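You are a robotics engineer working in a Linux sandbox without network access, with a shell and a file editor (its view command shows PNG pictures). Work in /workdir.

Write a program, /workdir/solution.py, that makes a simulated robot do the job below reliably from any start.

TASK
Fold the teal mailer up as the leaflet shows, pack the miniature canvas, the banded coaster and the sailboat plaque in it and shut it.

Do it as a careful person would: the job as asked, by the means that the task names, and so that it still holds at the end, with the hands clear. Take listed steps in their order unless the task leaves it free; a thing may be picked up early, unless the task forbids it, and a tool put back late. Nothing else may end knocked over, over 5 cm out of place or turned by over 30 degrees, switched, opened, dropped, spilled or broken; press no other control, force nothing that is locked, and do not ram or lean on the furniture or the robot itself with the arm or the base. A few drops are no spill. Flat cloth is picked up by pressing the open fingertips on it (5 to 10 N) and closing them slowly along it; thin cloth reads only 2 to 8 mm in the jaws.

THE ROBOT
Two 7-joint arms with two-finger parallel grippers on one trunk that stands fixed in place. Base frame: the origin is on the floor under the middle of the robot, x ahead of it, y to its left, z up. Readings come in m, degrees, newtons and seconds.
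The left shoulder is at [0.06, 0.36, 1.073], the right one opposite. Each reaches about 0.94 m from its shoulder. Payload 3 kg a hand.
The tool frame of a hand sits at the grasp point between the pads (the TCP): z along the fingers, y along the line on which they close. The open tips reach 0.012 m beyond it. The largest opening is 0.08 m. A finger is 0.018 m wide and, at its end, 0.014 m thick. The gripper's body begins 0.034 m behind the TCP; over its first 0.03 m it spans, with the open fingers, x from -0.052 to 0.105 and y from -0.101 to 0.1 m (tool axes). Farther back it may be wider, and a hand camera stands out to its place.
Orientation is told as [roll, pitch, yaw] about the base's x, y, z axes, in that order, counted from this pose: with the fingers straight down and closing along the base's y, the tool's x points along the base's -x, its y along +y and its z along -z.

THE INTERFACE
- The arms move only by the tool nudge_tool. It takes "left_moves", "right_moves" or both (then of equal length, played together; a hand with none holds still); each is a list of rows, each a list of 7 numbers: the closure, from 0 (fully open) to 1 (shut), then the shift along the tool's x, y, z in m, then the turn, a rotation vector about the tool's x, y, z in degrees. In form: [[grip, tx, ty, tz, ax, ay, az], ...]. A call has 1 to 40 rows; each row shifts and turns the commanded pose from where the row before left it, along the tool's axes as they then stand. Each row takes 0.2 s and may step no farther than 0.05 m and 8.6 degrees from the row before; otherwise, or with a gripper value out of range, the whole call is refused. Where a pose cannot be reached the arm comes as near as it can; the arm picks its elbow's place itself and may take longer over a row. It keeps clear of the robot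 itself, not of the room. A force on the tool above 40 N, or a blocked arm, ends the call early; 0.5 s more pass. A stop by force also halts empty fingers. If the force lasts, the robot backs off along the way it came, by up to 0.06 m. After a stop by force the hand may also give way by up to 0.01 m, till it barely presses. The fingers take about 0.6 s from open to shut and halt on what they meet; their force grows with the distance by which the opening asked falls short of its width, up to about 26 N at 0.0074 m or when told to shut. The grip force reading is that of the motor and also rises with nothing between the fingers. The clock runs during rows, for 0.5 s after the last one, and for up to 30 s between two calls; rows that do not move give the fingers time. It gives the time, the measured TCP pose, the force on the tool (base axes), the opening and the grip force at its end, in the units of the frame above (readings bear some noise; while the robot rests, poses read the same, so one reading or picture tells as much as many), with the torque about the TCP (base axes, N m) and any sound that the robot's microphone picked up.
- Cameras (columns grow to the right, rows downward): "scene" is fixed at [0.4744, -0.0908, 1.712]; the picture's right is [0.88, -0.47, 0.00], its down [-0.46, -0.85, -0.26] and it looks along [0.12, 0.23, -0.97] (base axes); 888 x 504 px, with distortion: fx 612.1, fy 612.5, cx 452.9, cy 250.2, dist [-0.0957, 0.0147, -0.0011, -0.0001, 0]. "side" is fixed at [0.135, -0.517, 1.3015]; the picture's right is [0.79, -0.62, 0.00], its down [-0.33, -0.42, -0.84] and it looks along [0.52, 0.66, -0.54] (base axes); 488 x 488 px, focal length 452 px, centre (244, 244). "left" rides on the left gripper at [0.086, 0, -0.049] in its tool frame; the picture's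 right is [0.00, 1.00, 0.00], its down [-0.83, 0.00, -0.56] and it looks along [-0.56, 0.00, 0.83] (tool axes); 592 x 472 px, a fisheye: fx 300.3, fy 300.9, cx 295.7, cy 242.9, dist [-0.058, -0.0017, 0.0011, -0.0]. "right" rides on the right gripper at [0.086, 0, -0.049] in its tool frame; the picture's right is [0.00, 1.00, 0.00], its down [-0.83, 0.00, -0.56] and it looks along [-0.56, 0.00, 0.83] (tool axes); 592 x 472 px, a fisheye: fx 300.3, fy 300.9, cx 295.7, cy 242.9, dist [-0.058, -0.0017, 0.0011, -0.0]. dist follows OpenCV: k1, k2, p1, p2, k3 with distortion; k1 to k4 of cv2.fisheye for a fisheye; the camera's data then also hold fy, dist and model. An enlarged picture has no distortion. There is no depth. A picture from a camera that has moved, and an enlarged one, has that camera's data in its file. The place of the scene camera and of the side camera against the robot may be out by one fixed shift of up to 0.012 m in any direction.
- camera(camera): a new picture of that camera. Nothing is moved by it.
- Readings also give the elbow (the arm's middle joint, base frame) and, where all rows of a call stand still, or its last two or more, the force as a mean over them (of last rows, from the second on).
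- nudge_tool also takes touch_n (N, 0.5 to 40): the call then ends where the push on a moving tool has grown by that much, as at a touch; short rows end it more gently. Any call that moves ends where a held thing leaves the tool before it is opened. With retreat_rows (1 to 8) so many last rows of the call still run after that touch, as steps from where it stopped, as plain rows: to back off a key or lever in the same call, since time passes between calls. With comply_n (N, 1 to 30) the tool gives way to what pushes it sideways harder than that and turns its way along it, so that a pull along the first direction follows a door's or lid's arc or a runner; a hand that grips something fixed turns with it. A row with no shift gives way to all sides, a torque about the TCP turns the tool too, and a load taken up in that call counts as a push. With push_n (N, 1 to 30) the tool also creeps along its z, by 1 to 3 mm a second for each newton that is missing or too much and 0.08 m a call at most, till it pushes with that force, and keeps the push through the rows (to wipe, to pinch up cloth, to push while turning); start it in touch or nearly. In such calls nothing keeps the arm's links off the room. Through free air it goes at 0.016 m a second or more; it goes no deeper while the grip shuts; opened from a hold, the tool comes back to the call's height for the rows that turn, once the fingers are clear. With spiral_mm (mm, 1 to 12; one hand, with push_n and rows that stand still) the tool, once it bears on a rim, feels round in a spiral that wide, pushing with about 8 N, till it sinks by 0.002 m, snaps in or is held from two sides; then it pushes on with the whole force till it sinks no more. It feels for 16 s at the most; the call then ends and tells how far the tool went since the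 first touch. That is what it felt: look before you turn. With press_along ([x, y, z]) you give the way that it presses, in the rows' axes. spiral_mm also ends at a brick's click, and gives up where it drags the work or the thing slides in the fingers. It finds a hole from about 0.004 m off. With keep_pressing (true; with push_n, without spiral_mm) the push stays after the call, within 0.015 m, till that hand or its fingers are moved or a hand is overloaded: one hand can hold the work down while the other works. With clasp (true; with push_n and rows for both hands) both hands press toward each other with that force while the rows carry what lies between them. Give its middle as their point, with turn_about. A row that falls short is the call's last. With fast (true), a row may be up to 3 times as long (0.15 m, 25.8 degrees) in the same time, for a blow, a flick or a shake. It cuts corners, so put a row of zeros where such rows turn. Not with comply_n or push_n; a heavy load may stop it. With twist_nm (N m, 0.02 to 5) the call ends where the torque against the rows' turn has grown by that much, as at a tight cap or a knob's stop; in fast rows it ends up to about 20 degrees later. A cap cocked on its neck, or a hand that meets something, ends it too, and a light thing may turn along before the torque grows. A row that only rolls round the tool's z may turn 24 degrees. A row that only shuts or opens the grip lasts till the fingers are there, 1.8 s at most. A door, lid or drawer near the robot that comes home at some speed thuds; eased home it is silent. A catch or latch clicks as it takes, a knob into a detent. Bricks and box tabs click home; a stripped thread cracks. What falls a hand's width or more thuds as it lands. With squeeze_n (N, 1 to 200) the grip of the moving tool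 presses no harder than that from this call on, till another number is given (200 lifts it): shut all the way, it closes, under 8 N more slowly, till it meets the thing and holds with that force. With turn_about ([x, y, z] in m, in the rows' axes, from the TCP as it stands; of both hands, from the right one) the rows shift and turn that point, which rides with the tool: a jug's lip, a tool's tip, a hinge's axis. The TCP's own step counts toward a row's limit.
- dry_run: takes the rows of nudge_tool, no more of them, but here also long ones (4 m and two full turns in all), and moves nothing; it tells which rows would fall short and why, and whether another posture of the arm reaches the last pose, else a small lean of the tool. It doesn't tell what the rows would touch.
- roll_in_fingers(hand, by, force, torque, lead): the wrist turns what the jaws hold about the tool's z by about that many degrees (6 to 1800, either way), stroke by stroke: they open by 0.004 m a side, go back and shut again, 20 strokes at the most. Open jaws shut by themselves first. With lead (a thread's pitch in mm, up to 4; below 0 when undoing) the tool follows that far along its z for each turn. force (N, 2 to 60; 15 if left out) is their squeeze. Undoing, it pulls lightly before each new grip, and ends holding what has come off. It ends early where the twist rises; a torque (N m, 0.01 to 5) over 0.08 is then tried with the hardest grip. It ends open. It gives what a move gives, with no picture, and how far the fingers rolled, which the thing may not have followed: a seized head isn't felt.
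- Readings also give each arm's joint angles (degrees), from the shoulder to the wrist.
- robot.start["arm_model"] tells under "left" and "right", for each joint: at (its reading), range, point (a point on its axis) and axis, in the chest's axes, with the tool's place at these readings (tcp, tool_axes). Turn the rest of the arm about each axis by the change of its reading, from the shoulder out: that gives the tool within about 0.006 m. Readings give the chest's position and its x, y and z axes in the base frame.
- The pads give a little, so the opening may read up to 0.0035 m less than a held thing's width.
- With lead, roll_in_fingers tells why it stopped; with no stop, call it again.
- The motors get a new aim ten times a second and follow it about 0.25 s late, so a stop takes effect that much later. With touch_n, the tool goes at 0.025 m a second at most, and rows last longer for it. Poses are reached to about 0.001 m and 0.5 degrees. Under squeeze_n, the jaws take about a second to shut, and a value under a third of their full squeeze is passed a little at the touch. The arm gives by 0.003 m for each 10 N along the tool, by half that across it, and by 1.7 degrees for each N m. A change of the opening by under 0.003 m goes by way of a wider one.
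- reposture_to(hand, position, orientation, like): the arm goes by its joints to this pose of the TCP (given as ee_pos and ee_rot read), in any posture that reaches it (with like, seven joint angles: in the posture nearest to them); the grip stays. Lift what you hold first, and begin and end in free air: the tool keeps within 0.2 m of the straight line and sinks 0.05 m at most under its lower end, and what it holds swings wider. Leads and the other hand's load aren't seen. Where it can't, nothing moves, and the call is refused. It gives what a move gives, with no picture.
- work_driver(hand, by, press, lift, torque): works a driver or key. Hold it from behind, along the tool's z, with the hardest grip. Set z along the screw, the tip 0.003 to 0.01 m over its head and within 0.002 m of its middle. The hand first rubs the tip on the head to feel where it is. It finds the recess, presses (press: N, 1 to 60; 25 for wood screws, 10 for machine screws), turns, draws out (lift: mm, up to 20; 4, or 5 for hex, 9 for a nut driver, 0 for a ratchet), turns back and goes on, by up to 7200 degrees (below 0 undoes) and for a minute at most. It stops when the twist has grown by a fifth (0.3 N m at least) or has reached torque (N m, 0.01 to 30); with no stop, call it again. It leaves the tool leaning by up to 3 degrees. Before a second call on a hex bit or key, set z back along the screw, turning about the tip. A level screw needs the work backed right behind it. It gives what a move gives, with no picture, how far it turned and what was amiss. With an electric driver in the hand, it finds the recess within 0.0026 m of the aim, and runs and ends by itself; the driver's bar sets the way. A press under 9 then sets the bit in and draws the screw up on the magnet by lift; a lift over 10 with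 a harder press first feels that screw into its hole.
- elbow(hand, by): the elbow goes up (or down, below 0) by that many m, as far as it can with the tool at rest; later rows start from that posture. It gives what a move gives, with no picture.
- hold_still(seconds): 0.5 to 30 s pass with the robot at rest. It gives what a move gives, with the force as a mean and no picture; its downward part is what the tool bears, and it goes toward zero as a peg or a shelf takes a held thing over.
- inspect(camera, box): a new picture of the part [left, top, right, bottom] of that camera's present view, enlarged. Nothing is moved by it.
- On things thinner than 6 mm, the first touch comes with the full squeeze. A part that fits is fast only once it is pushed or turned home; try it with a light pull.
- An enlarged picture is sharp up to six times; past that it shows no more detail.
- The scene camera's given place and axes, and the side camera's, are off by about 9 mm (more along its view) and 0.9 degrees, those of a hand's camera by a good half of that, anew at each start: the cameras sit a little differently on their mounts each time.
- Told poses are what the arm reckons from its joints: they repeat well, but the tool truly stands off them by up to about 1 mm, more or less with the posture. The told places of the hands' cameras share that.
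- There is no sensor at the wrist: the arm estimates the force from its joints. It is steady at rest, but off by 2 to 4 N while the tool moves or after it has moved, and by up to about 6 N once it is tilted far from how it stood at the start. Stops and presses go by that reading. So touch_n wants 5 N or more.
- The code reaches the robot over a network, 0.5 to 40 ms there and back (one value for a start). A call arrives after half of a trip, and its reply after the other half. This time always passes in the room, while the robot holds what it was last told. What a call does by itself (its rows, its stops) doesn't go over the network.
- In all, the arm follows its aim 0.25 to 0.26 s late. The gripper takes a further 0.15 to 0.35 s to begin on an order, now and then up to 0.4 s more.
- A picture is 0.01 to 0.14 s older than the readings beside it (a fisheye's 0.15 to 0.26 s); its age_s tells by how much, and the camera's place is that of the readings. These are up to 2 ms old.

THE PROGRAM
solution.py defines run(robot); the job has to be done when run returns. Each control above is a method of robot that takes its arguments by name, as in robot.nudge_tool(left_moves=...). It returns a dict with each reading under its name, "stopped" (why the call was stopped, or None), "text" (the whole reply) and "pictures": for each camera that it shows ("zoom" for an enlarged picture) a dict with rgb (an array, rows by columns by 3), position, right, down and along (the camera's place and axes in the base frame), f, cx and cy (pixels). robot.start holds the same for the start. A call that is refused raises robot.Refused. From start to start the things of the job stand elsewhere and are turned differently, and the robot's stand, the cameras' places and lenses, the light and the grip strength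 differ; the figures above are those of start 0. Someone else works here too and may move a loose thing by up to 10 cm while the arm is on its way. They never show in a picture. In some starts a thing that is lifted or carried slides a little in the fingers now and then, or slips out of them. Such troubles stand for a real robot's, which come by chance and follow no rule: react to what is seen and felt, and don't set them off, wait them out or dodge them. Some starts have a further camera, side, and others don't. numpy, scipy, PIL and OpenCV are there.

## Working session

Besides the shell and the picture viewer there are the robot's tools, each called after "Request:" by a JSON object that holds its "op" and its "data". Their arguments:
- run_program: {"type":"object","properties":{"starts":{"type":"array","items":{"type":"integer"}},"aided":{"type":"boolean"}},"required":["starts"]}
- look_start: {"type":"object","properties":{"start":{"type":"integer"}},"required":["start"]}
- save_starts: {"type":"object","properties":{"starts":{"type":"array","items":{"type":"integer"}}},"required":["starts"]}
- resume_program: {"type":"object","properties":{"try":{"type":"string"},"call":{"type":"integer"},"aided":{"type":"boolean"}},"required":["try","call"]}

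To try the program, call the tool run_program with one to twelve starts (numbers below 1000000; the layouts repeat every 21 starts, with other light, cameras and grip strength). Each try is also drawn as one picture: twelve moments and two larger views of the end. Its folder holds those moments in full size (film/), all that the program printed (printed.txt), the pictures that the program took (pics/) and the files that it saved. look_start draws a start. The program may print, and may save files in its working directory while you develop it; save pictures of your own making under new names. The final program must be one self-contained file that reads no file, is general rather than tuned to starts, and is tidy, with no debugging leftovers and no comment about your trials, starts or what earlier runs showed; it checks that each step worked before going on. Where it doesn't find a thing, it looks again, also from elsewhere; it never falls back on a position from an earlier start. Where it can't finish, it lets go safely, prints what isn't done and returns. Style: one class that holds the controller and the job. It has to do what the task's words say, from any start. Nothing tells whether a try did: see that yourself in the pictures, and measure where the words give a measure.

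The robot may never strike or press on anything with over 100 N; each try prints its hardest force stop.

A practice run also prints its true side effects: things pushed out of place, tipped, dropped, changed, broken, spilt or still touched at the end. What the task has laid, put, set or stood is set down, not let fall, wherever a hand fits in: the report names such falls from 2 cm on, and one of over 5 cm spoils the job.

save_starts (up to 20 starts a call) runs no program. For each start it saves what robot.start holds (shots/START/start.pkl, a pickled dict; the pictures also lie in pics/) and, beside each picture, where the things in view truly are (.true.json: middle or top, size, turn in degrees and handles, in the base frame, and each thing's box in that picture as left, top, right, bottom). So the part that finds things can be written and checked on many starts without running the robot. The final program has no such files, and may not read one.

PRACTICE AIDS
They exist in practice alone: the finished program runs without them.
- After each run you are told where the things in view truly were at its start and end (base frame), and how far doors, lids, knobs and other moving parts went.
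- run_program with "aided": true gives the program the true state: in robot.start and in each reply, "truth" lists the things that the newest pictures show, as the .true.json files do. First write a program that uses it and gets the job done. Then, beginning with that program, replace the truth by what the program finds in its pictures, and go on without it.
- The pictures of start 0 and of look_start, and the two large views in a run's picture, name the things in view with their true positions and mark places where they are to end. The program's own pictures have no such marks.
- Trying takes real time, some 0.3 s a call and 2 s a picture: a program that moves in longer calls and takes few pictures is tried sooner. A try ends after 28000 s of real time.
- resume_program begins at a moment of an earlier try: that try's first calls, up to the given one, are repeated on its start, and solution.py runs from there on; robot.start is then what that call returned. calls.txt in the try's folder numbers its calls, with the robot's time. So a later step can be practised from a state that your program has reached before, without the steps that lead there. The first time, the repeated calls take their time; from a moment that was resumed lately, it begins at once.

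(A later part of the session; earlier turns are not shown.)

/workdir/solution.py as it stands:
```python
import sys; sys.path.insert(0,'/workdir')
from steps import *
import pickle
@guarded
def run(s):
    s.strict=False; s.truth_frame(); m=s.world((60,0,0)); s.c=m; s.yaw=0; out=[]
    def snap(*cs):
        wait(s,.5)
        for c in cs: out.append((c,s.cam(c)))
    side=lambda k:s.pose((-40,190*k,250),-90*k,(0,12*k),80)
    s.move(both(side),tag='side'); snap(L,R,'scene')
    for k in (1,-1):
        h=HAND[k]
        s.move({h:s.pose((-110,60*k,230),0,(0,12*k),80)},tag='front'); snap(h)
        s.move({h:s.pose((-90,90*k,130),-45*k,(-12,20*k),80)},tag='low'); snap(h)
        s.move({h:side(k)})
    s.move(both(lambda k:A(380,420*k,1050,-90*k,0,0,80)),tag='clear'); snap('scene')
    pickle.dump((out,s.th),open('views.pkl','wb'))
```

View /workdir/v/a.png

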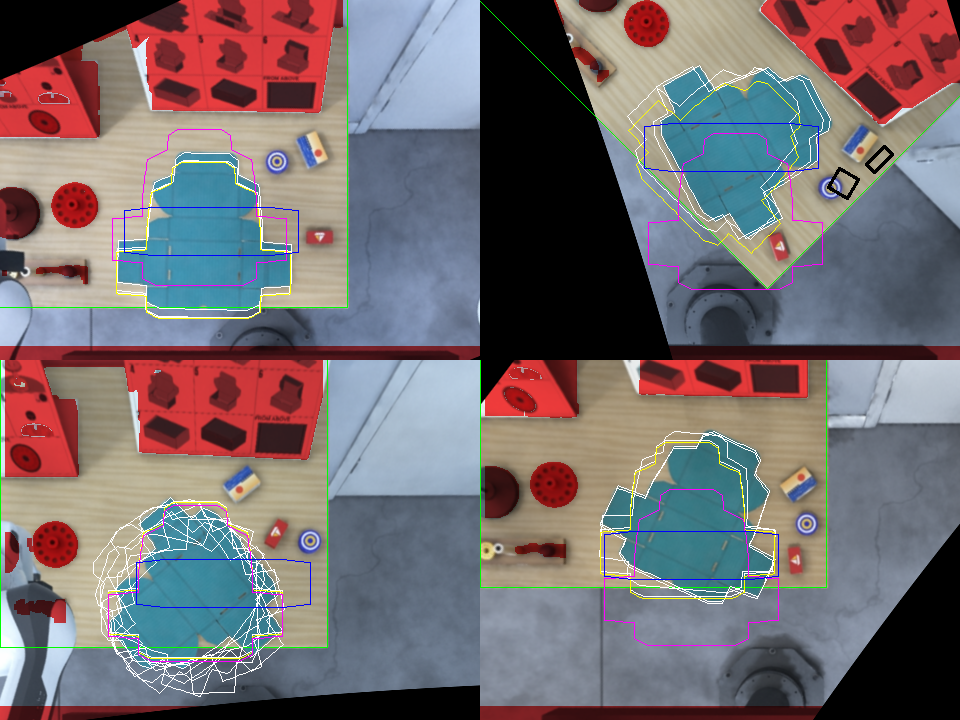

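```bash
cd /workdir; wc -l src/*.py steps.py core.py; cat src/a_head.py src/b_motion.py
```

```text
  132 src/a_head.py
  135 src/b_motion.py
  132 src/c_sight.py
  112 src/d_table.py
  146 src/e_plan.py
  336 steps.py
   96 core.py
 1089 total
"""Folds the teal mailer, packs the three things in it and shuts it.

Lengths are in mm and angles in degrees. The mailer's frame stands on the table under the middle of
its floor: x points to the lid, y to the left, z up. A hand's pose is
[x, y, z, yaw, lean along x, lean along y, gap between the pads], in the base frame.
k is +1 for the left side (or hand) and -1 for the right one.
"""
import itertools
import re

import cv2
import numpy as np
from scipy import ndimage
from scipy.spatial.transform import Rotation

TABLE = 740.0   # height of the table top
TIP = 12.4      # from the TCP to the fingertips
CARD = 3.0      # thickness of the card
ROW = 0.2       # seconds that a row of nudge_tool takes
REACH = 760     # from a shoulder to a hand that points down, seen from above
CELL = 2.5      # of the table's maps, which begin at MAP_CORNER
MAP_CORNER, MAP_CELLS = (150, -550), (360, 480)
HAND = {1: 'left', -1: 'right'}
SHOULDER = {1: (60, 360), -1: (60, -360)}
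THINGS = {'coaster': (54, 54, 16), 'plaque': (64, 30, 18), 'canvas': (76, 52, 17)}   # in the order of packing
GRIP_TURN = {'coaster': 0, 'plaque': 90, 'canvas': 0}   # from a thing's yaw to the hand's
OVERHANG = 28   # of the front wall over the table's edge, to get a finger under it
STROKE = 180    # longest slide under the fingertips, which creep on the card
DOWN = np.diag([-1.0, 1.0, -1.0])


def vec(*values):
    return np.array(values, float)


def unit(angle):
    return vec(np.cos(np.radians(angle)), np.sin(np.radians(angle)))


def wrap(angle, period=360):
    return (angle + period / 2) % period - period / 2


def turn(rotation_vector):
    return Rotation.from_rotvec(rotation_vector, degrees=True).as_matrix()


def spin(angle):
    return turn([0, 0, angle])


def mirrored(half):
    """An outline from its left half."""
    return half + [(x, -y) for x, y in half[::-1]]


def blank_panels():
    """name: (parent, point on its crease, axis of the crease, outline on the flat blank)."""
    panels = {
        'floor': (None, (0, 0), (1, 0), mirrored([(-56.5, 93.3), (56.6, 93.3)])),
        'front': ('floor', (-56.5, 0), (0, 1),
                  mirrored([(-104.5, 0.1), (-107.4, 7.1), (-114.5, 10), (-114.5, 90), (-56.5, 90)])),
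        'back': ('floor', (56.6, 0), (0, -1), mirrored([(56.6, 90), (114.6, 90)])),
        'lid': ('back', (114.6, 0), (0, -1), mirrored([(114.6, 82), (224, 82)])),
        'tuck': ('lid', (224, 0), (0, -1), mirrored([(224, 78), (254, 78), (270, 72), (276, 56)])),
    }
    for k in HAND:
        sided = {
            'outer': ('floor', 93.3, [(-58.5, 93.3), (58.5, 93.3), (58.5, 151.3), (-58.5, 151.3)]),
            'rim': (('outer', k), 151.3, [(-56, 151.3), (56, 151.3), (56, 158.1), (-56, 158.1)]),
            'inner': (('rim', k), 158.1, [(-54, 158.1), (54, 158.1), (51, 214.6), (-51, 214.6)]),
            'front ear': ('front', 90, [(-60, 90), (-113, 90), (-111, 117), (-98, 142.5), (-60, 142.5)]),
            'back ear': ('back', 90, [(60, 90), (113, 90), (111, 117), (98, 142.5), (60, 142.5)]),
            'wing': ('lid', 82, [(117, 82), (121, 98), (137, 115), (165, 131), (200, 131), (218, 82)]),
        }
        for name, (parent, crease, outline) in sided.items():
            panels[name, k] = (parent, (0, crease * k), (k, 0), [(x, y * k) for x, y in outline])
    return panels


def outline_points(outline, step=5):
    """Points along an outline, anticlockwise, at the middle of the card's thickness."""
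    corners = np.array(outline, float)
    if cv2.contourArea(corners.astype(np.float32), True) < 0:
        corners = corners[::-1]
    points = np.vstack([np.linspace(a, b, int(np.linalg.norm(b - a) / step) + 1, endpoint=False)
                        for a, b in zip(corners, np.roll(corners, -1, 0))])
    return np.c_[points, np.full(len(points), CARD / 2)]


def painted(name, scale):
    """The top face of a thing, at scale pixels to the mm, with x along the rows and y up the columns."""
    wood, white, yellow = (170, 150, 120), (215, 215, 230), (215, 180, 70)
    length, width = {'coaster': (46, 46), 'plaque': (72, 38), 'canvas': (76, 52)}[name]
    image = np.full((width * 4, length * 4, 3), wood, np.uint8)

    def pixels(points):
        return np.round((np.array(points) + (length / 2, width / 2)) * 4 - 0.5).astype(np.int32)

    def shape(colour, *corners):
        cv2.fillPoly(image, [pixels(corners)], colour)

    def disc(colour, centre, radius):
        shape(colour, *[centre + radius * unit(angle) for angle in range(0, 360, 10)])

    if name == 'coaster':
        blue = (55, 55, 180)
        for colour, radius in ((blue, 27), (white, 22.5), (blue, 17), (yellow, 12.5), (blue, 6.5)):
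            disc(colour, (0, 0), radius)
    elif name == 'plaque':
        shape((175, 45, 55), (-32, -15), (32, -15), (32, 15), (-32, 15))
        shape(white, (0, 13), (0, -3.5), (-12, -3.5))
        shape(yellow, (1, 10.5), (1, -3.5), (11, -3.5))
        shape(white, (-13.5, -5), (13.5, -5), (9, -11), (-9, -11))
    else:
        image[:] = np.linspace((225, 255, 235), (220, 170, 100), width * 4)[:, None]
        shape((55, 80, 180), (-38, -26), (38, -26), (38, -2), (-38, -2))
        shape((65, 65, 90), (-38, -5), (0, -5), (0, 0), (-38, 0))
        disc((205, 70, 55), (15.5, 10.5), 9.3)
    size = round(length * scale), round(width * scale)
    return cv2.GaussianBlur(cv2.resize(image.astype(np.float32), size, interpolation=cv2.INTER_AREA), (0, 0), 0.7)


PANELS = blank_panels()
OUTLINES = {name: outline_points(panel[3]) for name, panel in PANELS.items()}
# What the mailer covers of the table: as a flat blank, with front and back wall up, and as a tray with its lid upright.
FLAT = outline_points(mirrored([(-114.5, 110), (-98, 143), (-58, 143), (-52, 217), (52, 217), (58, 143), (98, 143),
                                (200, 131), (224, 80), (260, 78), (276, 56)]), 12)
WALLED = outline_points(mirrored([(-60, 143), (-52, 217), (52, 217), (60, 143)]), 12)
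TRAY = outline_points(mirrored([(-60, 96), (50, 96), (55, 131), (75, 131)]), 12)


class MailerJob:
    """The controller (motion, sight, planning) and the job. A step that fails raises RuntimeError."""

    def __init__(self, robot):
        self.robot = robot
        self.now = robot.start
        self.gap = {k: 80.0 for k in HAND}
        self.mounts = {name: np.zeros(6) for name in ('left', 'right', 'scene')}
        self.state = {'x': 0.0, 'y': 0.0, 'yaw': 0.0}   # the mailer's place, and each crease's angle
        self.things = {}                                # name: [x, y, yaw] on the table
        self.edges = []                                 # the table's edges: (inward normal, offset)
        self.room = None                                # map of the distance to the nearest fixed obstacle

    # ------------------------------------------------------------------ poses

    @staticmethod
    def axes(pose):
        return turn([-pose[5], pose[4], 0]) @ spin(pose[3]) @ DOWN

    @staticmethod
    def posed(position, axes, yaw_near, gap):
        """The pose with these tool axes, its yaw unwrapped to near yaw_near."""
        up = -axes[:, 2]
        level = np.hypot(*up[:2])
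        lean = up[:2] / max(level, 1e-9) * np.degrees(np.arctan2(level, up[2]))
        upright = turn([-lean[1], lean[0], 0]).T @ axes @ DOWN
        yaw = np.degrees(np.arctan2(upright[1, 0], upright[0, 0]))
        return vec(*position, yaw_near + wrap(yaw - yaw_near), *lean, gap)

    @staticmethod
    def raised(pose, height):
        return pose + vec(0, 0, height, 0, 0, 0, 0)

    @staticmethod
    def opened(pose, gap):
        return vec(*pose[:6], gap)

    @staticmethod
    def bearing(k, place):
        return np.degrees(np.arctan2(place[1] - SHOULDER[k][1], place[0] - SHOULDER[k][0]))

    def reading(self, k, name):
        return np.array(self.now[f'{HAND[k]}_{name}'])

    def where(self, k):
        position = self.reading(k, 'ee_pos') * 1000
        axes = Rotation.from_euler('xyz', self.reading(k, 'ee_rot'), degrees=True).as_matrix() @ DOWN
        return self.posed(position, axes, self.bearing(k, position) + k * self.reading(k, 'joint angles')[6], self.gap[k])

    def world(self, point):
        return vec(self.state['x'], self.state['y'], TABLE) + spin(self.state['yaw']) @ vec(*point)

    def local(self, point):
        return spin(-self.state['yaw']) @ (vec(*point) - vec(self.state['x'], self.state['y'], TABLE))

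    def pose(self, at, yaw, lean=(0, 0), gap=0, point=(0, 0, TIP)):
        """The pose that puts this point of the tool at a point of the mailer's frame."""
        pose = vec(0, 0, 0, yaw + self.state['yaw'], *(spin(self.state['yaw'])[:2, :2] @ lean), gap)
        pose[:3] = self.world(at) - self.axes(pose) @ point
        return pose

    def turned(self, pose, about, by):
        """The pose carried round a point of the mailer's frame by a rotation vector of that frame."""
        rotation, centre = turn(spin(self.state['yaw']) @ by), self.world(about)
        return self.posed(centre + rotation @ (pose[:3] - centre), rotation @ self.axes(pose), pose[3], pose[6])

    # ------------------------------------------------------------------ motion

    def rows(self, ways, speed, rate):
        """nudge_tool rows through the hands' waypoints, and the number of the waypoint that each heads for."""
        rows, heading = {k: [] for k in ways}, []
        last = {k: self.where(k) for k in ways}
        for i in range(max(map(len, ways.values()))):
            goal = {k: way[min(i, len(way) - 1)] for k, way in ways.items()}
            seconds = max(max(np.linalg.norm((goal[k] - last[k])[:3]) / speed,
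                              np.linalg.norm((goal[k] - last[k])[3:6]) / rate) for k in ways)
            count = max(1, int(seconds / ROW + 0.999))
            for k in ways:
                poses = np.linspace(last[k], goal[k], count + 1)
                for a, b in zip(poses, poses[1:]):
                    axes = self.axes(a)
                    row = (np.clip(1 - goal[k][6] / 80, 0, 1), *(axes.T @ (b - a)[:3] / 1000),
                           *Rotation.from_matrix(axes.T @ self.axes(b)).as_rotvec(degrees=True))
                    rows[k].append([float(value) for value in row])
            heading += [i] * count
            last = goal
        return rows, heading

    def move(self, ways, speed=180, rate=40, carrying=False, **options):
        """Moves hands, {k: pose or list of poses}, in step with each other. Returns whether a touch stopped them."""
        ways = {k: list(way) if np.ndim(way) == 2 else [way] for k, way in ways.items()}
        rows, heading = self.rows(ways, speed, rate)
        for first in range(0, len(heading), 40):
            self.now = self.robot.nudge_tool(**{f'{HAND[k]}_moves': rows[k][first:first + 40] for k in ways}, **options)
            stop = self.now['stopped'] or ''
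            row = re.search(r'row (\d+)', self.now['text']) if stop else None
            reached = heading[min(first + (int(row[1]) if row else 40), len(heading)) - 1]
            for k, way in ways.items():
                self.gap[k] = way[min(reached, len(way) - 1)][6]
            if 'left the tool' in stop and not carrying:
                rest = {k: way[min(reached, len(way) - 1):] for k, way in ways.items()}
                return self.move(rest, speed, rate, **options)
            if 'as much as was asked' in stop:
                return True
            if stop or 'out of reach' in self.now['text']:
                raise RuntimeError(stop or 'a pose was out of reach')
        return False

    def stay(self, k, seconds, gap=None, **options):
        pose = self.opened(self.where(k), self.gap[k] if gap is None else gap)
        self.move({k: [pose] * round(seconds / ROW)}, **options)

    def wait(self, seconds):
        self.now = self.robot.hold_still(seconds=seconds)

    def downward(self, k):
        return [float(value) for value in self.axes(self.where(k)).T @ vec(0, 0, -1)]

    def press(self, k, pose, force):
        """Sets the fingertips down at pose and leaves them pressing."""
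        self.move({k: self.raised(pose, 5)}, 60)
        self.move({k: self.raised(pose, -5)}, 5, touch_n=6)
        self.stay(k, 1.2, push_n=force, keep_pressing=True, press_along=self.downward(k))

    def lift(self, k, height):
        pose = self.where(k)
        self.move({k: [self.raised(pose, 8), self.raised(pose, height)]})

    def pinch(self, k, way):
        """Follows way with open fingers, shuts them at its end and checks that they hold card."""
        self.move({k: way})
        self.move({k: self.opened(way[-1], 0)})
        if not 1.2 < self.reading(k, 'opening') * 1000 < 6:
            raise RuntimeError('the fingers did not get hold of the card')
```

```bash
cd /workdir; cat src/c_sight.py src/d_table.py
```

```text
    # ------------------------------------------------------------------ sight

    def project(self, picture, points, mount=None):
        """Pixels of points of the base frame; mount is the camera's shift and turn off its told place."""
        mount = self.mounts[picture['name']] if mount is None else mount
        axes = np.array([picture['right'], picture['down'], picture['along']]).T
        x, y, z = (((points - picture['position'] * 1000) @ axes - mount[:3]) @ turn(mount[3:])).T
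        d = picture['dist']
        if picture.get('model') == 'fisheye':
            r = np.hypot(x, y) + 1e-9
            t = np.minimum(np.arctan2(r, z), 1.7)
            scale = t * (1 + d[0] * t**2 + d[1] * t**4 + d[2] * t**6 + d[3] * t**8) / r
            a, b = x * scale, y * scale
        else:
            a, b = x / z, y / z
            r2 = np.minimum(a * a + b * b, 1.5)
            scale = 1 + d[0] * r2 + d[1] * r2**2 + d[4] * r2**3
            a, b = (a * scale + 2 * d[2] * a * b + d[3] * (r2 + 2 * a * a),
                    b * scale + d[2] * (r2 + 2 * b * b) + 2 * d[3] * a * b)
        return np.c_[picture['f'] * a + picture['cx'], picture['fy'] * b + picture['cy']]

    def prepared(self, name, picture):
        """The picture with its colour measures."""
        smooth = cv2.GaussianBlur(picture['rgb'].astype(np.float32), (0, 0), 0.7)
        red, green, blue = smooth.transpose(2, 0, 1)
        lit = ndimage.binary_fill_holes(smooth.sum(2) > 45)
        teal = (green - red) / (green + red + 12) - np.maximum((blue - green) / (blue + green + 12) - 0.15, 0) * 3
        valid = cv2.erode(lit.astype(np.float32), np.ones((7, 7)), borderValue=0)
        clear = valid.copy()
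        if name != 'scene':
            clear[int(picture['cy'] + 0.25 * picture['f']):] = 0   # the hand's own fingers
        return dict(picture, name=name, position=np.array(picture['position']), smooth=smooth, teal=teal,
                    contrast=green - red, valid=valid, clear=clear)

    @staticmethod
    def sample(image, pixels):
        pixels = pixels.astype(np.float32)
        return cv2.remap(image, pixels[..., 0], pixels[..., 1], cv2.INTER_LINEAR)

    @staticmethod
    def placed_panels(state):
        """Rotation and offset, into the base frame, of each panel of a mailer in this state."""
        placed = {None: (spin(state['yaw']), vec(state['x'], state['y'], TABLE))}
        for name, (parent, crease, axis, _) in PANELS.items():
            rotation, offset = placed[parent]
            fold, crease = turn(vec(*axis, 0) * state.get(name, 0)), vec(*crease, CARD / 2)
            placed[name] = rotation @ fold, rotation @ (crease - fold @ crease) + offset
        return placed

    def faces(self, picture, placed):
        """The outline of the face that each panel shows to the camera, and whether that is its inner face."""
        outlines, inner = [], []
        for name, points in OUTLINES.items():
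            rotation, offset = placed[name]
            points = points @ rotation.T + offset
            side = np.sign((picture['position'] * 1000 - points[0]) @ rotation[:, 2])
            outlines.append(points + side * CARD / 2 * rotation[:, 2])
            inner.append(side)
        return outlines, inner

    def match_outline(self, picture, state, mount, reach):
        """For the points on the model's silhouette: index, normal, and the teal edge within reach (else NaN)."""
        outlines, inner = self.faces(picture, self.placed_panels(state))
        polygons = [self.project(picture, points, mount) for points in outlines]
        mask = np.zeros(picture['teal'].shape, np.uint8)
        for polygon in polygons:
            cv2.fillPoly(mask, [np.round(polygon * 16).astype(np.int32)], 1, shift=4)
        pixels = np.vstack(polygons)
        along = np.vstack([(np.roll(p, -1, 0) - np.roll(p, 1, 0)) * side for p, side in zip(polygons, inner)])
        normals = along[:, ::-1] * [-1, 1] / (np.linalg.norm(along, axis=1)[:, None] + 1e-9)

        def profile(image, offsets):
            return self.sample(image, pixels[:, None] + normals[:, None] * offsets[..., None])

        cover = profile(mask, vec(-3.5, -2, 2, 3.5, 5))
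        index = np.flatnonzero((cover == [1, 1, 0, 0, 0]).all(1) & (profile(picture['valid'], vec(0))[:, 0] > 0.9))
        pixels, normals = pixels[index], normals[index]
        if not len(index):
            return index, normals, pixels
        offsets = np.arange(-reach - 3, reach + 3.1)
        teal = profile(picture['teal'], offsets) > 0.2
        edge = teal[:, :-5] & teal[:, 1:-4] & teal[:, 2:-3] & ~teal[:, 3:-2] & ~teal[:, 4:-1] & ~teal[:, 5:]
        cost = np.where(edge, np.abs(offsets[2:-3] + 0.5), np.inf)
        shift = offsets[2:-3][cost.argmin(1)] + 0.5
        level = profile(picture['contrast'], shift[:, None] + np.linspace(-3, 3, 13))
        drop = level[:, :2].mean(1) - level[:, -2:].mean(1)
        share = (level[:, 2:-2].mean(1) - level[:, -2:].mean(1)) / np.maximum(drop, 1)
        found = pixels + normals * (shift + (np.clip(share, 0, 1) - 0.5) * 4.5)[:, None]
        sideways = self.sample(picture['contrast'], found[:, None] + (normals[:, ::-1] * [-1, 1])[:, None] * vec(-2, 2)[:, None])
        found[~edge.any(1) | (drop < 10) | (np.abs(sideways[:, 1] - sideways[:, 0]) > 0.6 * drop)] = np.nan
        return index, normals, found

    def fit(self, pictures, state, spread, calibrate=False, reaches=(24, 24, 18, 12, 8, 5, 3, 3)):
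        """Fits the state's entries named in spread (their expected error) to the teal outlines.

        Returns the state and, for each panel, how many of its silhouette points were met and how many there are.
        """
        names, cameras = list(spread), sorted({p['name'] for p in pictures}) if calibrate else []
        sigma = np.concatenate([[spread[n] for n in names]] + [
            np.repeat((9, 0.9) if camera == 'scene' else (5, 0.5), 3) for camera in cameras])
        prior = np.concatenate([[state.get(n, 0) for n in names]] + [np.zeros(6) for _ in cameras])

        def unpack(values):
            mounts = dict(zip(cameras, values[len(names):].reshape(-1, 6)))
            return {**state, **dict(zip(names, values))}, {**self.mounts, **mounts}

        def misses(values, matches):
            trial, mounts = unpack(values)
            placed = self.placed_panels(trial)
            return np.concatenate([
                ((found - self.project(p, np.vstack(self.faces(p, placed)[0])[index], mounts[p['name']])) * normals).sum(1)
                for p, (index, normals, found) in zip(pictures, matches)])

        values = prior.astype(float)
        for reach in reaches:
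            trial, mounts = unpack(values)
            matches = [self.match_outline(p, trial, mounts[p['name']], reach) for p in pictures]
            miss = misses(values, matches)
            seen = np.isfinite(miss)
            slope = np.array([(miss - misses(values + step * 1e-3, matches))[seen] / 1e-3 for step in np.diag(sigma)]).T
            step = np.zeros(len(values))
            for _ in range(6):
                weight = 1 / (1 + ((miss[seen] - slope @ step) / (0.3 * reach))**2)**2 / (1 + 0.3 * reach)**2
                step = np.linalg.solve(slope.T @ (slope * weight[:, None]) + np.eye(len(values)),
                                       slope.T @ (miss[seen] * weight) + (prior - values) / sigma)
            values = values + step * sigma
        met = np.abs(misses(values, matches)) < 2
        owner = np.repeat(np.arange(len(PANELS)), [len(points) for points in OUTLINES.values()])
        owner = np.concatenate([owner[index] for index, _, _ in matches])
        state, self.mounts = unpack(values)
        return state, {name: (met[owner == i].sum(), (owner == i).sum()) for i, name in enumerate(PANELS)}

    # ------------------------------------------------------------------ the table

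    def snap(self, *cameras):
        self.wait(0.5)
        return [self.prepared(name, self.robot.camera(camera=name)['pictures'][name]) for name in cameras]

    def top_view(self, picture, layer, centre, size, step, height, yaw=0):
        """A layer of the picture laid on the level plane at this height; rows run along y, columns along x."""
        x, y = np.meshgrid(*[(np.arange(n) - (n - 1) / 2) * step for n in size])
        points = np.c_[x.ravel(), y.ravel(), np.zeros(x.size)] @ spin(yaw).T + vec(*centre[:2], TABLE + height)
        return self.sample(picture[layer], self.project(picture, points).reshape(*x.shape, 2))

    def table_map(self, picture, layer):
        centre = vec(*MAP_CORNER) + (vec(*MAP_CELLS) - 1) / 2 * CELL
        return self.top_view(picture, layer, centre, MAP_CELLS, CELL, 0)

    @staticmethod
    def cells(points):
        return (np.asarray(points)[..., :2] - MAP_CORNER) / CELL

    def footprint(self, state):
        """The mailer seen from above, as a mask on the table's map."""
        mask = np.zeros(MAP_CELLS[::-1], np.uint8)
        for name, (rotation, offset) in self.placed_panels(state).items():
            if name:
                cv2.fillPoly(mask, [np.round(self.cells(OUTLINES[name] @ rotation.T + offset)).astype(np.int32)], 1)
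        return mask

    def find_blank(self, pictures):
        """The flat blank's rough place, and how well it matches there (0 to 1)."""
        seen = sum(self.table_map(p, 'valid') for p in pictures)
        teal = sum(self.table_map(p, 'valid') * (self.table_map(p, 'teal') > 0.2) for p in pictures)
        teal = cv2.resize(np.minimum(2 * teal / np.maximum(seen, 1), 1), None, fx=0.5, fy=0.5, interpolation=cv2.INTER_AREA)
        teal = np.pad(teal, 62)
        best = []
        for yaw in range(-180, 180, 3):
            middle = dict(x=MAP_CORNER[0] + 124.5 * CELL, y=MAP_CORNER[1] + 124.5 * CELL, yaw=yaw)
            shape = cv2.resize(self.footprint(middle)[:250, :250].astype(np.float32), (125, 125), interpolation=cv2.INTER_AREA)
            kernel = 2 * shape - cv2.dilate(shape, np.ones((13, 13)))
            _, score, _, cell = cv2.minMaxLoc(cv2.matchTemplate(teal, kernel, cv2.TM_CCORR) / shape.sum())
            best.append((score, *(MAP_CORNER + (vec(*cell) * 2 + 0.5) * CELL), yaw))
        score, x, y, yaw = max(best)
        return dict(x=x, y=y, yaw=yaw), score

    def find_thing(self, name, pictures, near=None, radius=130, height=0):
        """Place [x, y, yaw] of a thing that stands at this height, by its top face; None if it is not seen."""
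        height += THINGS[name][2]
        centre, radius = ((600, 0), 450) if near is None else (near, radius)

        def search(picture, centre, radius, step, yaws):
            template, found = painted(name, 1 / step), []
            size = np.array(template.shape[1::-1]) + 2 * round(radius / step)
            for yaw in yaws if name != 'coaster' else [0]:
                view = self.top_view(picture, 'smooth', centre, size, step, height, yaw)
                scores = cv2.matchTemplate(view + 1e-3, template, cv2.TM_CCOEFF_NORMED)
                _, score, _, cell = cv2.minMaxLoc(scores * (scores < 0.999))
                offset = (vec(*cell) - (len(scores) - 1) / 2) * step
                found.append((score, *(centre[:2] + spin(yaw)[:2, :2] @ offset), yaw))
            return max(found)

        found = []
        for picture in pictures:
            _, x, y, yaw = search(picture, vec(*centre), radius, 3, range(0, 360, 10))
            _, x, y, yaw = search(picture, vec(x, y), 6, 1, yaw + np.arange(-9, 10, 3))
            found.append(search(picture, vec(x, y), 1.5, 0.5, yaw + np.arange(-2, 2.1)))
        score, *place = max(found)
        return vec(*place) if score > 0.7 else None

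    def map_table(self, pictures):
        """Finds the table's edges and what stands on it, from the colour of the wood round the blank."""
        blank = self.footprint(self.state)
        apart = ndimage.distance_transform_edt(1 - blank) * CELL
        votes, voters = 0, 0
        for picture in pictures:
            colour, valid = self.table_map(picture, 'smooth') + 1, self.table_map(picture, 'clear') > 0.9
            ring = valid & (apart > 8) & (apart < 60) & (colour[..., 0] > 1.1 * colour[..., 2])
            if ring.sum() > 300:
                ratio = np.log(colour / np.median(colour[ring], 0))
                wood = ((abs(ratio[..., 0] - ratio[..., 2]) < 0.2) & (abs(ratio[..., 0] - ratio[..., 1]) < 0.08)
                        & (abs(ratio[..., 1]) < 0.5))
                votes, voters = votes + (wood & valid), voters + valid
        if not np.any(votes):
            raise RuntimeError('the table was not seen')
        wood = ndimage.binary_opening(votes > 0.55 * voters, np.ones((5, 5)))
        labels, _ = ndimage.label(wood | (apart < 8))
        wood &= labels == labels[blank > 0][0]
        rim = np.argwhere(wood & ~ndimage.binary_erosion(wood))[:, ::-1] * CELL + MAP_CORNER

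        def edge(angle):
            depth = rim @ unit(angle)
            offset = np.median(depth[depth < np.percentile(depth, 1) + 6])
            return (abs(depth - offset) < 3).sum(), unit(angle), offset

        angle = max(np.arange(-45, 45, 0.5), key=lambda a: sum(edge(a + turned)[0] for turned in (-90, 0, 90)))
        edges = [edge(angle + turned) for turned in (-90, 0, 90)]
        self.edges = [(normal, offset) for count, normal, offset in edges if count * CELL > 120]
        places = np.stack(np.meshgrid(*map(np.arange, MAP_CELLS)), -1) * CELL + MAP_CORNER
        free = (votes > 0.25 * voters) | (apart < 12) | (self.support(places) < 12)
        for name, place in self.things.items():
            free |= self.thing_distance(name, place, places) < 22
        blocked = ndimage.binary_opening(~free, np.ones((5, 5))) | (places[..., 0] < 185)
        self.room = (ndimage.distance_transform_edt(~blocked) * CELL).astype(np.float32)

    def support(self, points):
        """How far points lie inside the table's edges."""
        return np.min([points[..., :2] @ normal - offset for normal, offset in self.edges], 0)

    @staticmethod
    def thing_distance(name, place, points):
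        inside = abs((points[..., :2] - place[:2]) @ spin(place[2])[:2, :2]) - vec(*THINGS[name][:2]) / 2
        return np.linalg.norm(np.maximum(inside, 0), axis=-1)
```

```bash
cd /workdir; cat src/e_plan.py t.py build.py
```

```text
    # ------------------------------------------------------------------ planning

    @staticmethod
    def grid():
        return np.stack(np.meshgrid(np.arange(300, 801, 10.0), np.arange(-350, 351, 10.0)), -1)

    @staticmethod
    def spread(points, places, yaw):
        """Points of the mailer's frame for each of the mailer's places."""
        return places[..., None, :2] + np.array(points, float)[:, :2] @ spin(yaw)[:2, :2].T

    def room_at(self, points):
        return ndimage.map_coordinates(self.room, np.moveaxis(self.cells(points), -1, 0)[::-1], order=0, mode='nearest')

    def crowding(self, outline, places, yaw, margin=20):
        """Cost of the mailer's places: high where its outline nears a fixture, lower where it nears a thing."""
        points = self.spread(outline, places, yaw)
        cost = 40 * np.maximum(margin - self.room_at(points).min(-1), 0) + 20 * (self.room_at(points) == 0).sum(-1)
        for name, place in self.things.items():
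            cost += 4 * np.maximum(margin - self.thing_distance(name, place, points).min(-1), 0)
        return cost

    def overhang(self, points, places, yaw, margin):
        return 40 * np.maximum(margin - self.support(self.spread(points, places, yaw)).min(-1), 0)

    def stretch(self, k, points):
        """How far points are outside the zone in which hand k works well."""
        distance = np.linalg.norm(points - SHOULDER[k], axis=-1)
        return np.max([0 * distance, distance - REACH, 340 - points[..., 0], -k * points[..., 1] - 260], 0)

    def best_place(self, cost, ideal, yaw=0):
        places = self.grid()
        x, y = places.reshape(-1, 2)[np.argmin(cost(places) + np.linalg.norm(places - ideal[:2], axis=-1))]
        return vec(x, y, yaw)

    def plan_places(self):
        """Where the mailer is to lie: over the edge for the front wall, then for the back wall, then for the rest."""
        holds = mirrored([(-60, 95), (-55, 190), (55, 190)])
        self.bench = self.best_place(
            lambda p: self.crowding(WALLED, p, 0) + self.overhang(holds, p, 0, 12)
            + 40 * np.maximum(10 - self.room_at(self.spread(mirrored([(-30, 280), (30, 280)]), p, 0)).min(-1), 0),
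            vec(490, 90))
        self.pinned = self.best_place(
            lambda p: self.crowding(FLAT, p, 0, 30) + self.overhang(mirrored([(70, 70), (196, 110)]), p, 0, 12)
            + 40 * self.stretch(1, p + (240, 150)), vec(450, self.bench[1]))
        options = []
        for normal, offset in self.edges:
            yaw = np.degrees(np.arctan2(normal[1], normal[0]))
            if abs(yaw) < 60:
                places = normal * (offset + 114.5 - OVERHANG) + np.arange(-900, 900, 10)[:, None] * unit(yaw + 90)
                cost = (self.crowding(FLAT, places, yaw) + self.overhang(mirrored([(0, 100), (140, 100)]), places, yaw, 12)
                        + 40 * self.stretch(1, self.spread([(94, 150)], places, yaw)[:, 0])
                        + 0.5 * np.linalg.norm(places - self.pinned[:2], axis=1)
                        + np.linalg.norm(places - self.place()[:2], axis=1) + 2 * abs(wrap(yaw - self.state['yaw'])))
                options.append((cost.min(), *places[cost.argmin()], yaw))
        if not options:
            raise RuntimeError('no table edge faces the robot')
        self.brink = vec(*min(options)[1:])

    def place(self):
        return vec(self.state['x'], self.state['y'], self.state['yaw'])

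    def slide_path(self, goal):
        """The cheapest way for the flat blank from where it lies to goal, as places at most 5 degrees apart."""
        start, places, options = self.place(), self.grid(), []
        short = wrap(goal[2] - start[2])
        steps = np.linalg.norm(np.mgrid[-2:3, -2:3], axis=0) * 10
        for turning in [short] + [short - 360 * np.sign(short)] * int(abs(short) > 100):
            yaws = start[2] + np.r_[np.zeros(3), np.linspace(0, turning, int(abs(turning) / 5) + 2), np.full(3, turning)]
            totals = [5 * np.linalg.norm(places - start[:2], axis=-1)]
            for yaw in yaws:
                cost = 0.25 * self.crowding(FLAT[::2], places, yaw) + self.overhang([(0, 0), (60, 0)], places, yaw, 60) / 10
                totals.append(ndimage.grey_erosion(totals[-1], structure=-steps**2 / 15, mode='nearest') + cost + 10)
            final = totals[-1] + 5 * np.linalg.norm(places - goal[:2], axis=-1)
            path = [places.reshape(-1, 2)[final.argmin()]]
            for total in totals[-2:0:-1]:
                apart = places - path[-1]
                cost = total + (apart**2).sum(-1) / 15 + 1e9 * (abs(apart).max(-1) > 21)
                path.append(places.reshape(-1, 2)[cost.argmin()])
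            path = np.vstack([start[:2], path[::-1], goal[:2]])
            path[1:-1] = ndimage.uniform_filter1d(path, 3, axis=0)[1:-1]
            options.append((final.min(), np.c_[path, np.r_[yaws[0], yaws, yaws[-1]]]))
        return min(options, key=lambda option: option[0])[1]

    def swept(self, legs):
        """Map of the distance to the ground that the mailer covers on legs, given as (outline, places)."""
        mask = np.zeros(MAP_CELLS[::-1], np.uint8)
        for outline, places in legs:
            for a, b in zip(places, places[1:]):
                for place in np.linspace(a, b, int(np.linalg.norm((b - a) * (1, 1, 4)) / 10) + 2):
                    cv2.fillPoly(mask, [np.round(self.cells(self.spread(outline, place, place[2]))).astype(np.int32)], 1)
        return ndimage.distance_transform_edt(1 - mask) * CELL

    def hand_room(self, places, yaw):
        """The room round the body of a hand that points down."""
        return self.room_at(self.spread(mirrored([(-100, 15), (-20, 100), (20, 100), (50, 20)]), places, yaw)).min(-1)

    def parking(self, name, apart):
        """A free place for a thing off the mailer's way; apart is the map from swept()."""
        places, options = self.grid(), []
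        for yaw in range(-90, 90, 15):
            length, width, _ = THINGS[name]
            outline = outline_points(mirrored([(-length / 2, width / 2), (length / 2, width / 2)]), 12)
            points = self.spread(outline, places, yaw)
            gap = ndimage.map_coordinates(apart, np.moveaxis(self.cells(points), -1, 0)[::-1], order=0, mode='nearest')
            cost = (30 * np.maximum(20 - gap.min(-1), 0) + self.overhang(outline, places, yaw, 12)
                    + 40 * self.stretch(-1, places) + 2 * np.maximum(270 - np.linalg.norm(places - self.bench[:2], axis=-1), 0)
                    + 20 * np.maximum(20 - self.hand_room(places, yaw + GRIP_TURN[name]), 0) + 20 * np.maximum(70 - self.room_at(places), 0)
                    + 0.3 * np.linalg.norm(places - self.things[name][:2], axis=-1) + 0.3 * abs(wrap(yaw + GRIP_TURN[name], 180)))
            for other, place in self.things.items():
                if other != name:
                    cost += 20 * np.maximum(36 - self.thing_distance(other, place, points).min(-1), 0)
                    cost += 1e4 * (np.linalg.norm(places - place[:2], axis=-1) < 50)
            options.append((cost.min(), *places.reshape(-1, 2)[cost.argmin()], yaw))
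        return vec(*min(options)[1:])

    def in_the_way(self):
        """The things that the mailer would meet on its way to the bench, and the map of that way."""
        apart = self.swept([(FLAT, self.slide_path(self.brink)), (FLAT, [self.brink, self.pinned]),
                            (WALLED, [self.pinned, self.bench])])
        covered = np.argwhere(apart == 0)[:, ::-1] * CELL + MAP_CORNER
        return [name for name, place in self.things.items() if self.thing_distance(name, place, covered).min() < 5], apart

    def plan_stroke(self, path):
        """Hand and poses that slide the blank as far along path as one stroke can, pressing on a side wall."""
        options = []
        for k, side, heading in itertools.product(HAND, HAND, range(-450, 451, 180)):
            poses, length = [], 0
            for place in path:
                yaw = place[2] + heading
                spot, *fingers = self.spread([(0, 122 * side), (55, 122 * side), (-55, 122 * side)], place, place[2])
                if (self.stretch(k, spot) > 0 or self.support(np.array(fingers)).min() < 12 or length > STROKE
                        or not -190 < k * (yaw - self.bearing(k, spot)) < 80 or self.hand_room(spot, yaw) < 5):
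                    break
                pose = vec(0, 0, 0, yaw, *(10 * unit(yaw)), 80)
                pose[:3] = vec(*spot, TABLE + CARD) - self.axes(pose) @ (-9, 0, TIP)
                length += np.linalg.norm((pose - poses[-1])[:4]) if poses else 0
                poses.append(pose)
            if len(poses) > 1:
                middle = np.mean(poses, 0)
                comfort = k * (middle[1] - 100) / 300 - abs(k * middle[3] + 50) / 200
                options.append((len(poses) + comfort, k, poses))
        if not options:
            raise RuntimeError('the blank lies out of reach')
        return max(options, key=lambda option: option[0])[1:]

import pickle,time,sys,build,types
exec(build.source()); ims=[]; np.set_printoptions(precision=1,suppress=True)
for n in (11,5,16,19):
    out,th=pickle.load(open(f'runs/093_start{n}/views.pkl','rb')); s=MailerJob(types.SimpleNamespace(start={}))
    P=[s.prepared(c,p) for c,p in out]; t=time.time(); st,sc=s.find_blank(P[:3]); print(n,st,round(sc,2),round(time.time()-t,1))
    s.state,sc=s.fit(P,st,dict(x=15,y=15,yaw=5),True); t=time.time()
    for nme in THINGS:
        s.things[nme]=p=s.find_thing(nme,[P[1],P[-1]]); tr=[v for k,v in th.items() if k.endswith(nme)][0]; print(nme,p-vec(tr['centre'][0]*1000,tr['centre'][1]*1000,tr['yaw']%360),end=' ')
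    print(round(time.time()-t,1)); s.map_table([P[i] for i in (0,1,3,5,7)]); print(s.edges)
    im=s.table_map(P[-1],'smooth').astype(np.uint8).copy(); im[s.room==0]//=np.array([1,4,4],np.uint8)
    pl=np.stack(np.meshgrid(*map(np.arange,MAP_CELLS)),-1)*CELL+MAP_CORNER; im[abs(s.support(pl))<1.5]=(0,255,0)
    t=time.time(); s.plan_places(); path=s.slide_path(s.brink); names,ap=s.in_the_way(); print(s.brink,s.pinned,s.bench,names,round(time.time()-t,1)); k,po=s.plan_stroke(path); print(k,len(po),len(path),po[0],po[-1])
    for nme in names: s.things[nme]=p=s.parking(nme,ap); cv2.polylines(im,[np.round(s.cells(s.spread(mirrored([(-THINGS[nme][0]/2,THINGS[nme][1]/2),(THINGS[nme][0]/2,THINGS[nme][1]/2)]),p,p[2]))).astype(np.int32)],True,(0,0,0),2)
    for o,p,c in [(FLAT,p,(255,255,255)) for p in path[::4]]+[(FLAT,s.brink,(255,255,0)),(FLAT,s.pinned,(255,0,255)),(WALLED,s.bench,(0,0,255))]:
        cv2.polylines(im,[np.round(s.cells(s.spread(o,p,p[2]))).astype(np.int32)],True,c,1)
    ims.append(im.transpose(1,0,2)[::-1,::-1])
cv2.imwrite('v/a.png',np.vstack([np.hstack(ims[:2]),np.hstack(ims[2:])])[...,::-1])
import glob
def source(): return ''.join(open(f).read() for f in sorted(glob.glob('/workdir/src/*.py')))
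if __name__=='__main__': open('/workdir/solution.py','w').write(source())
```

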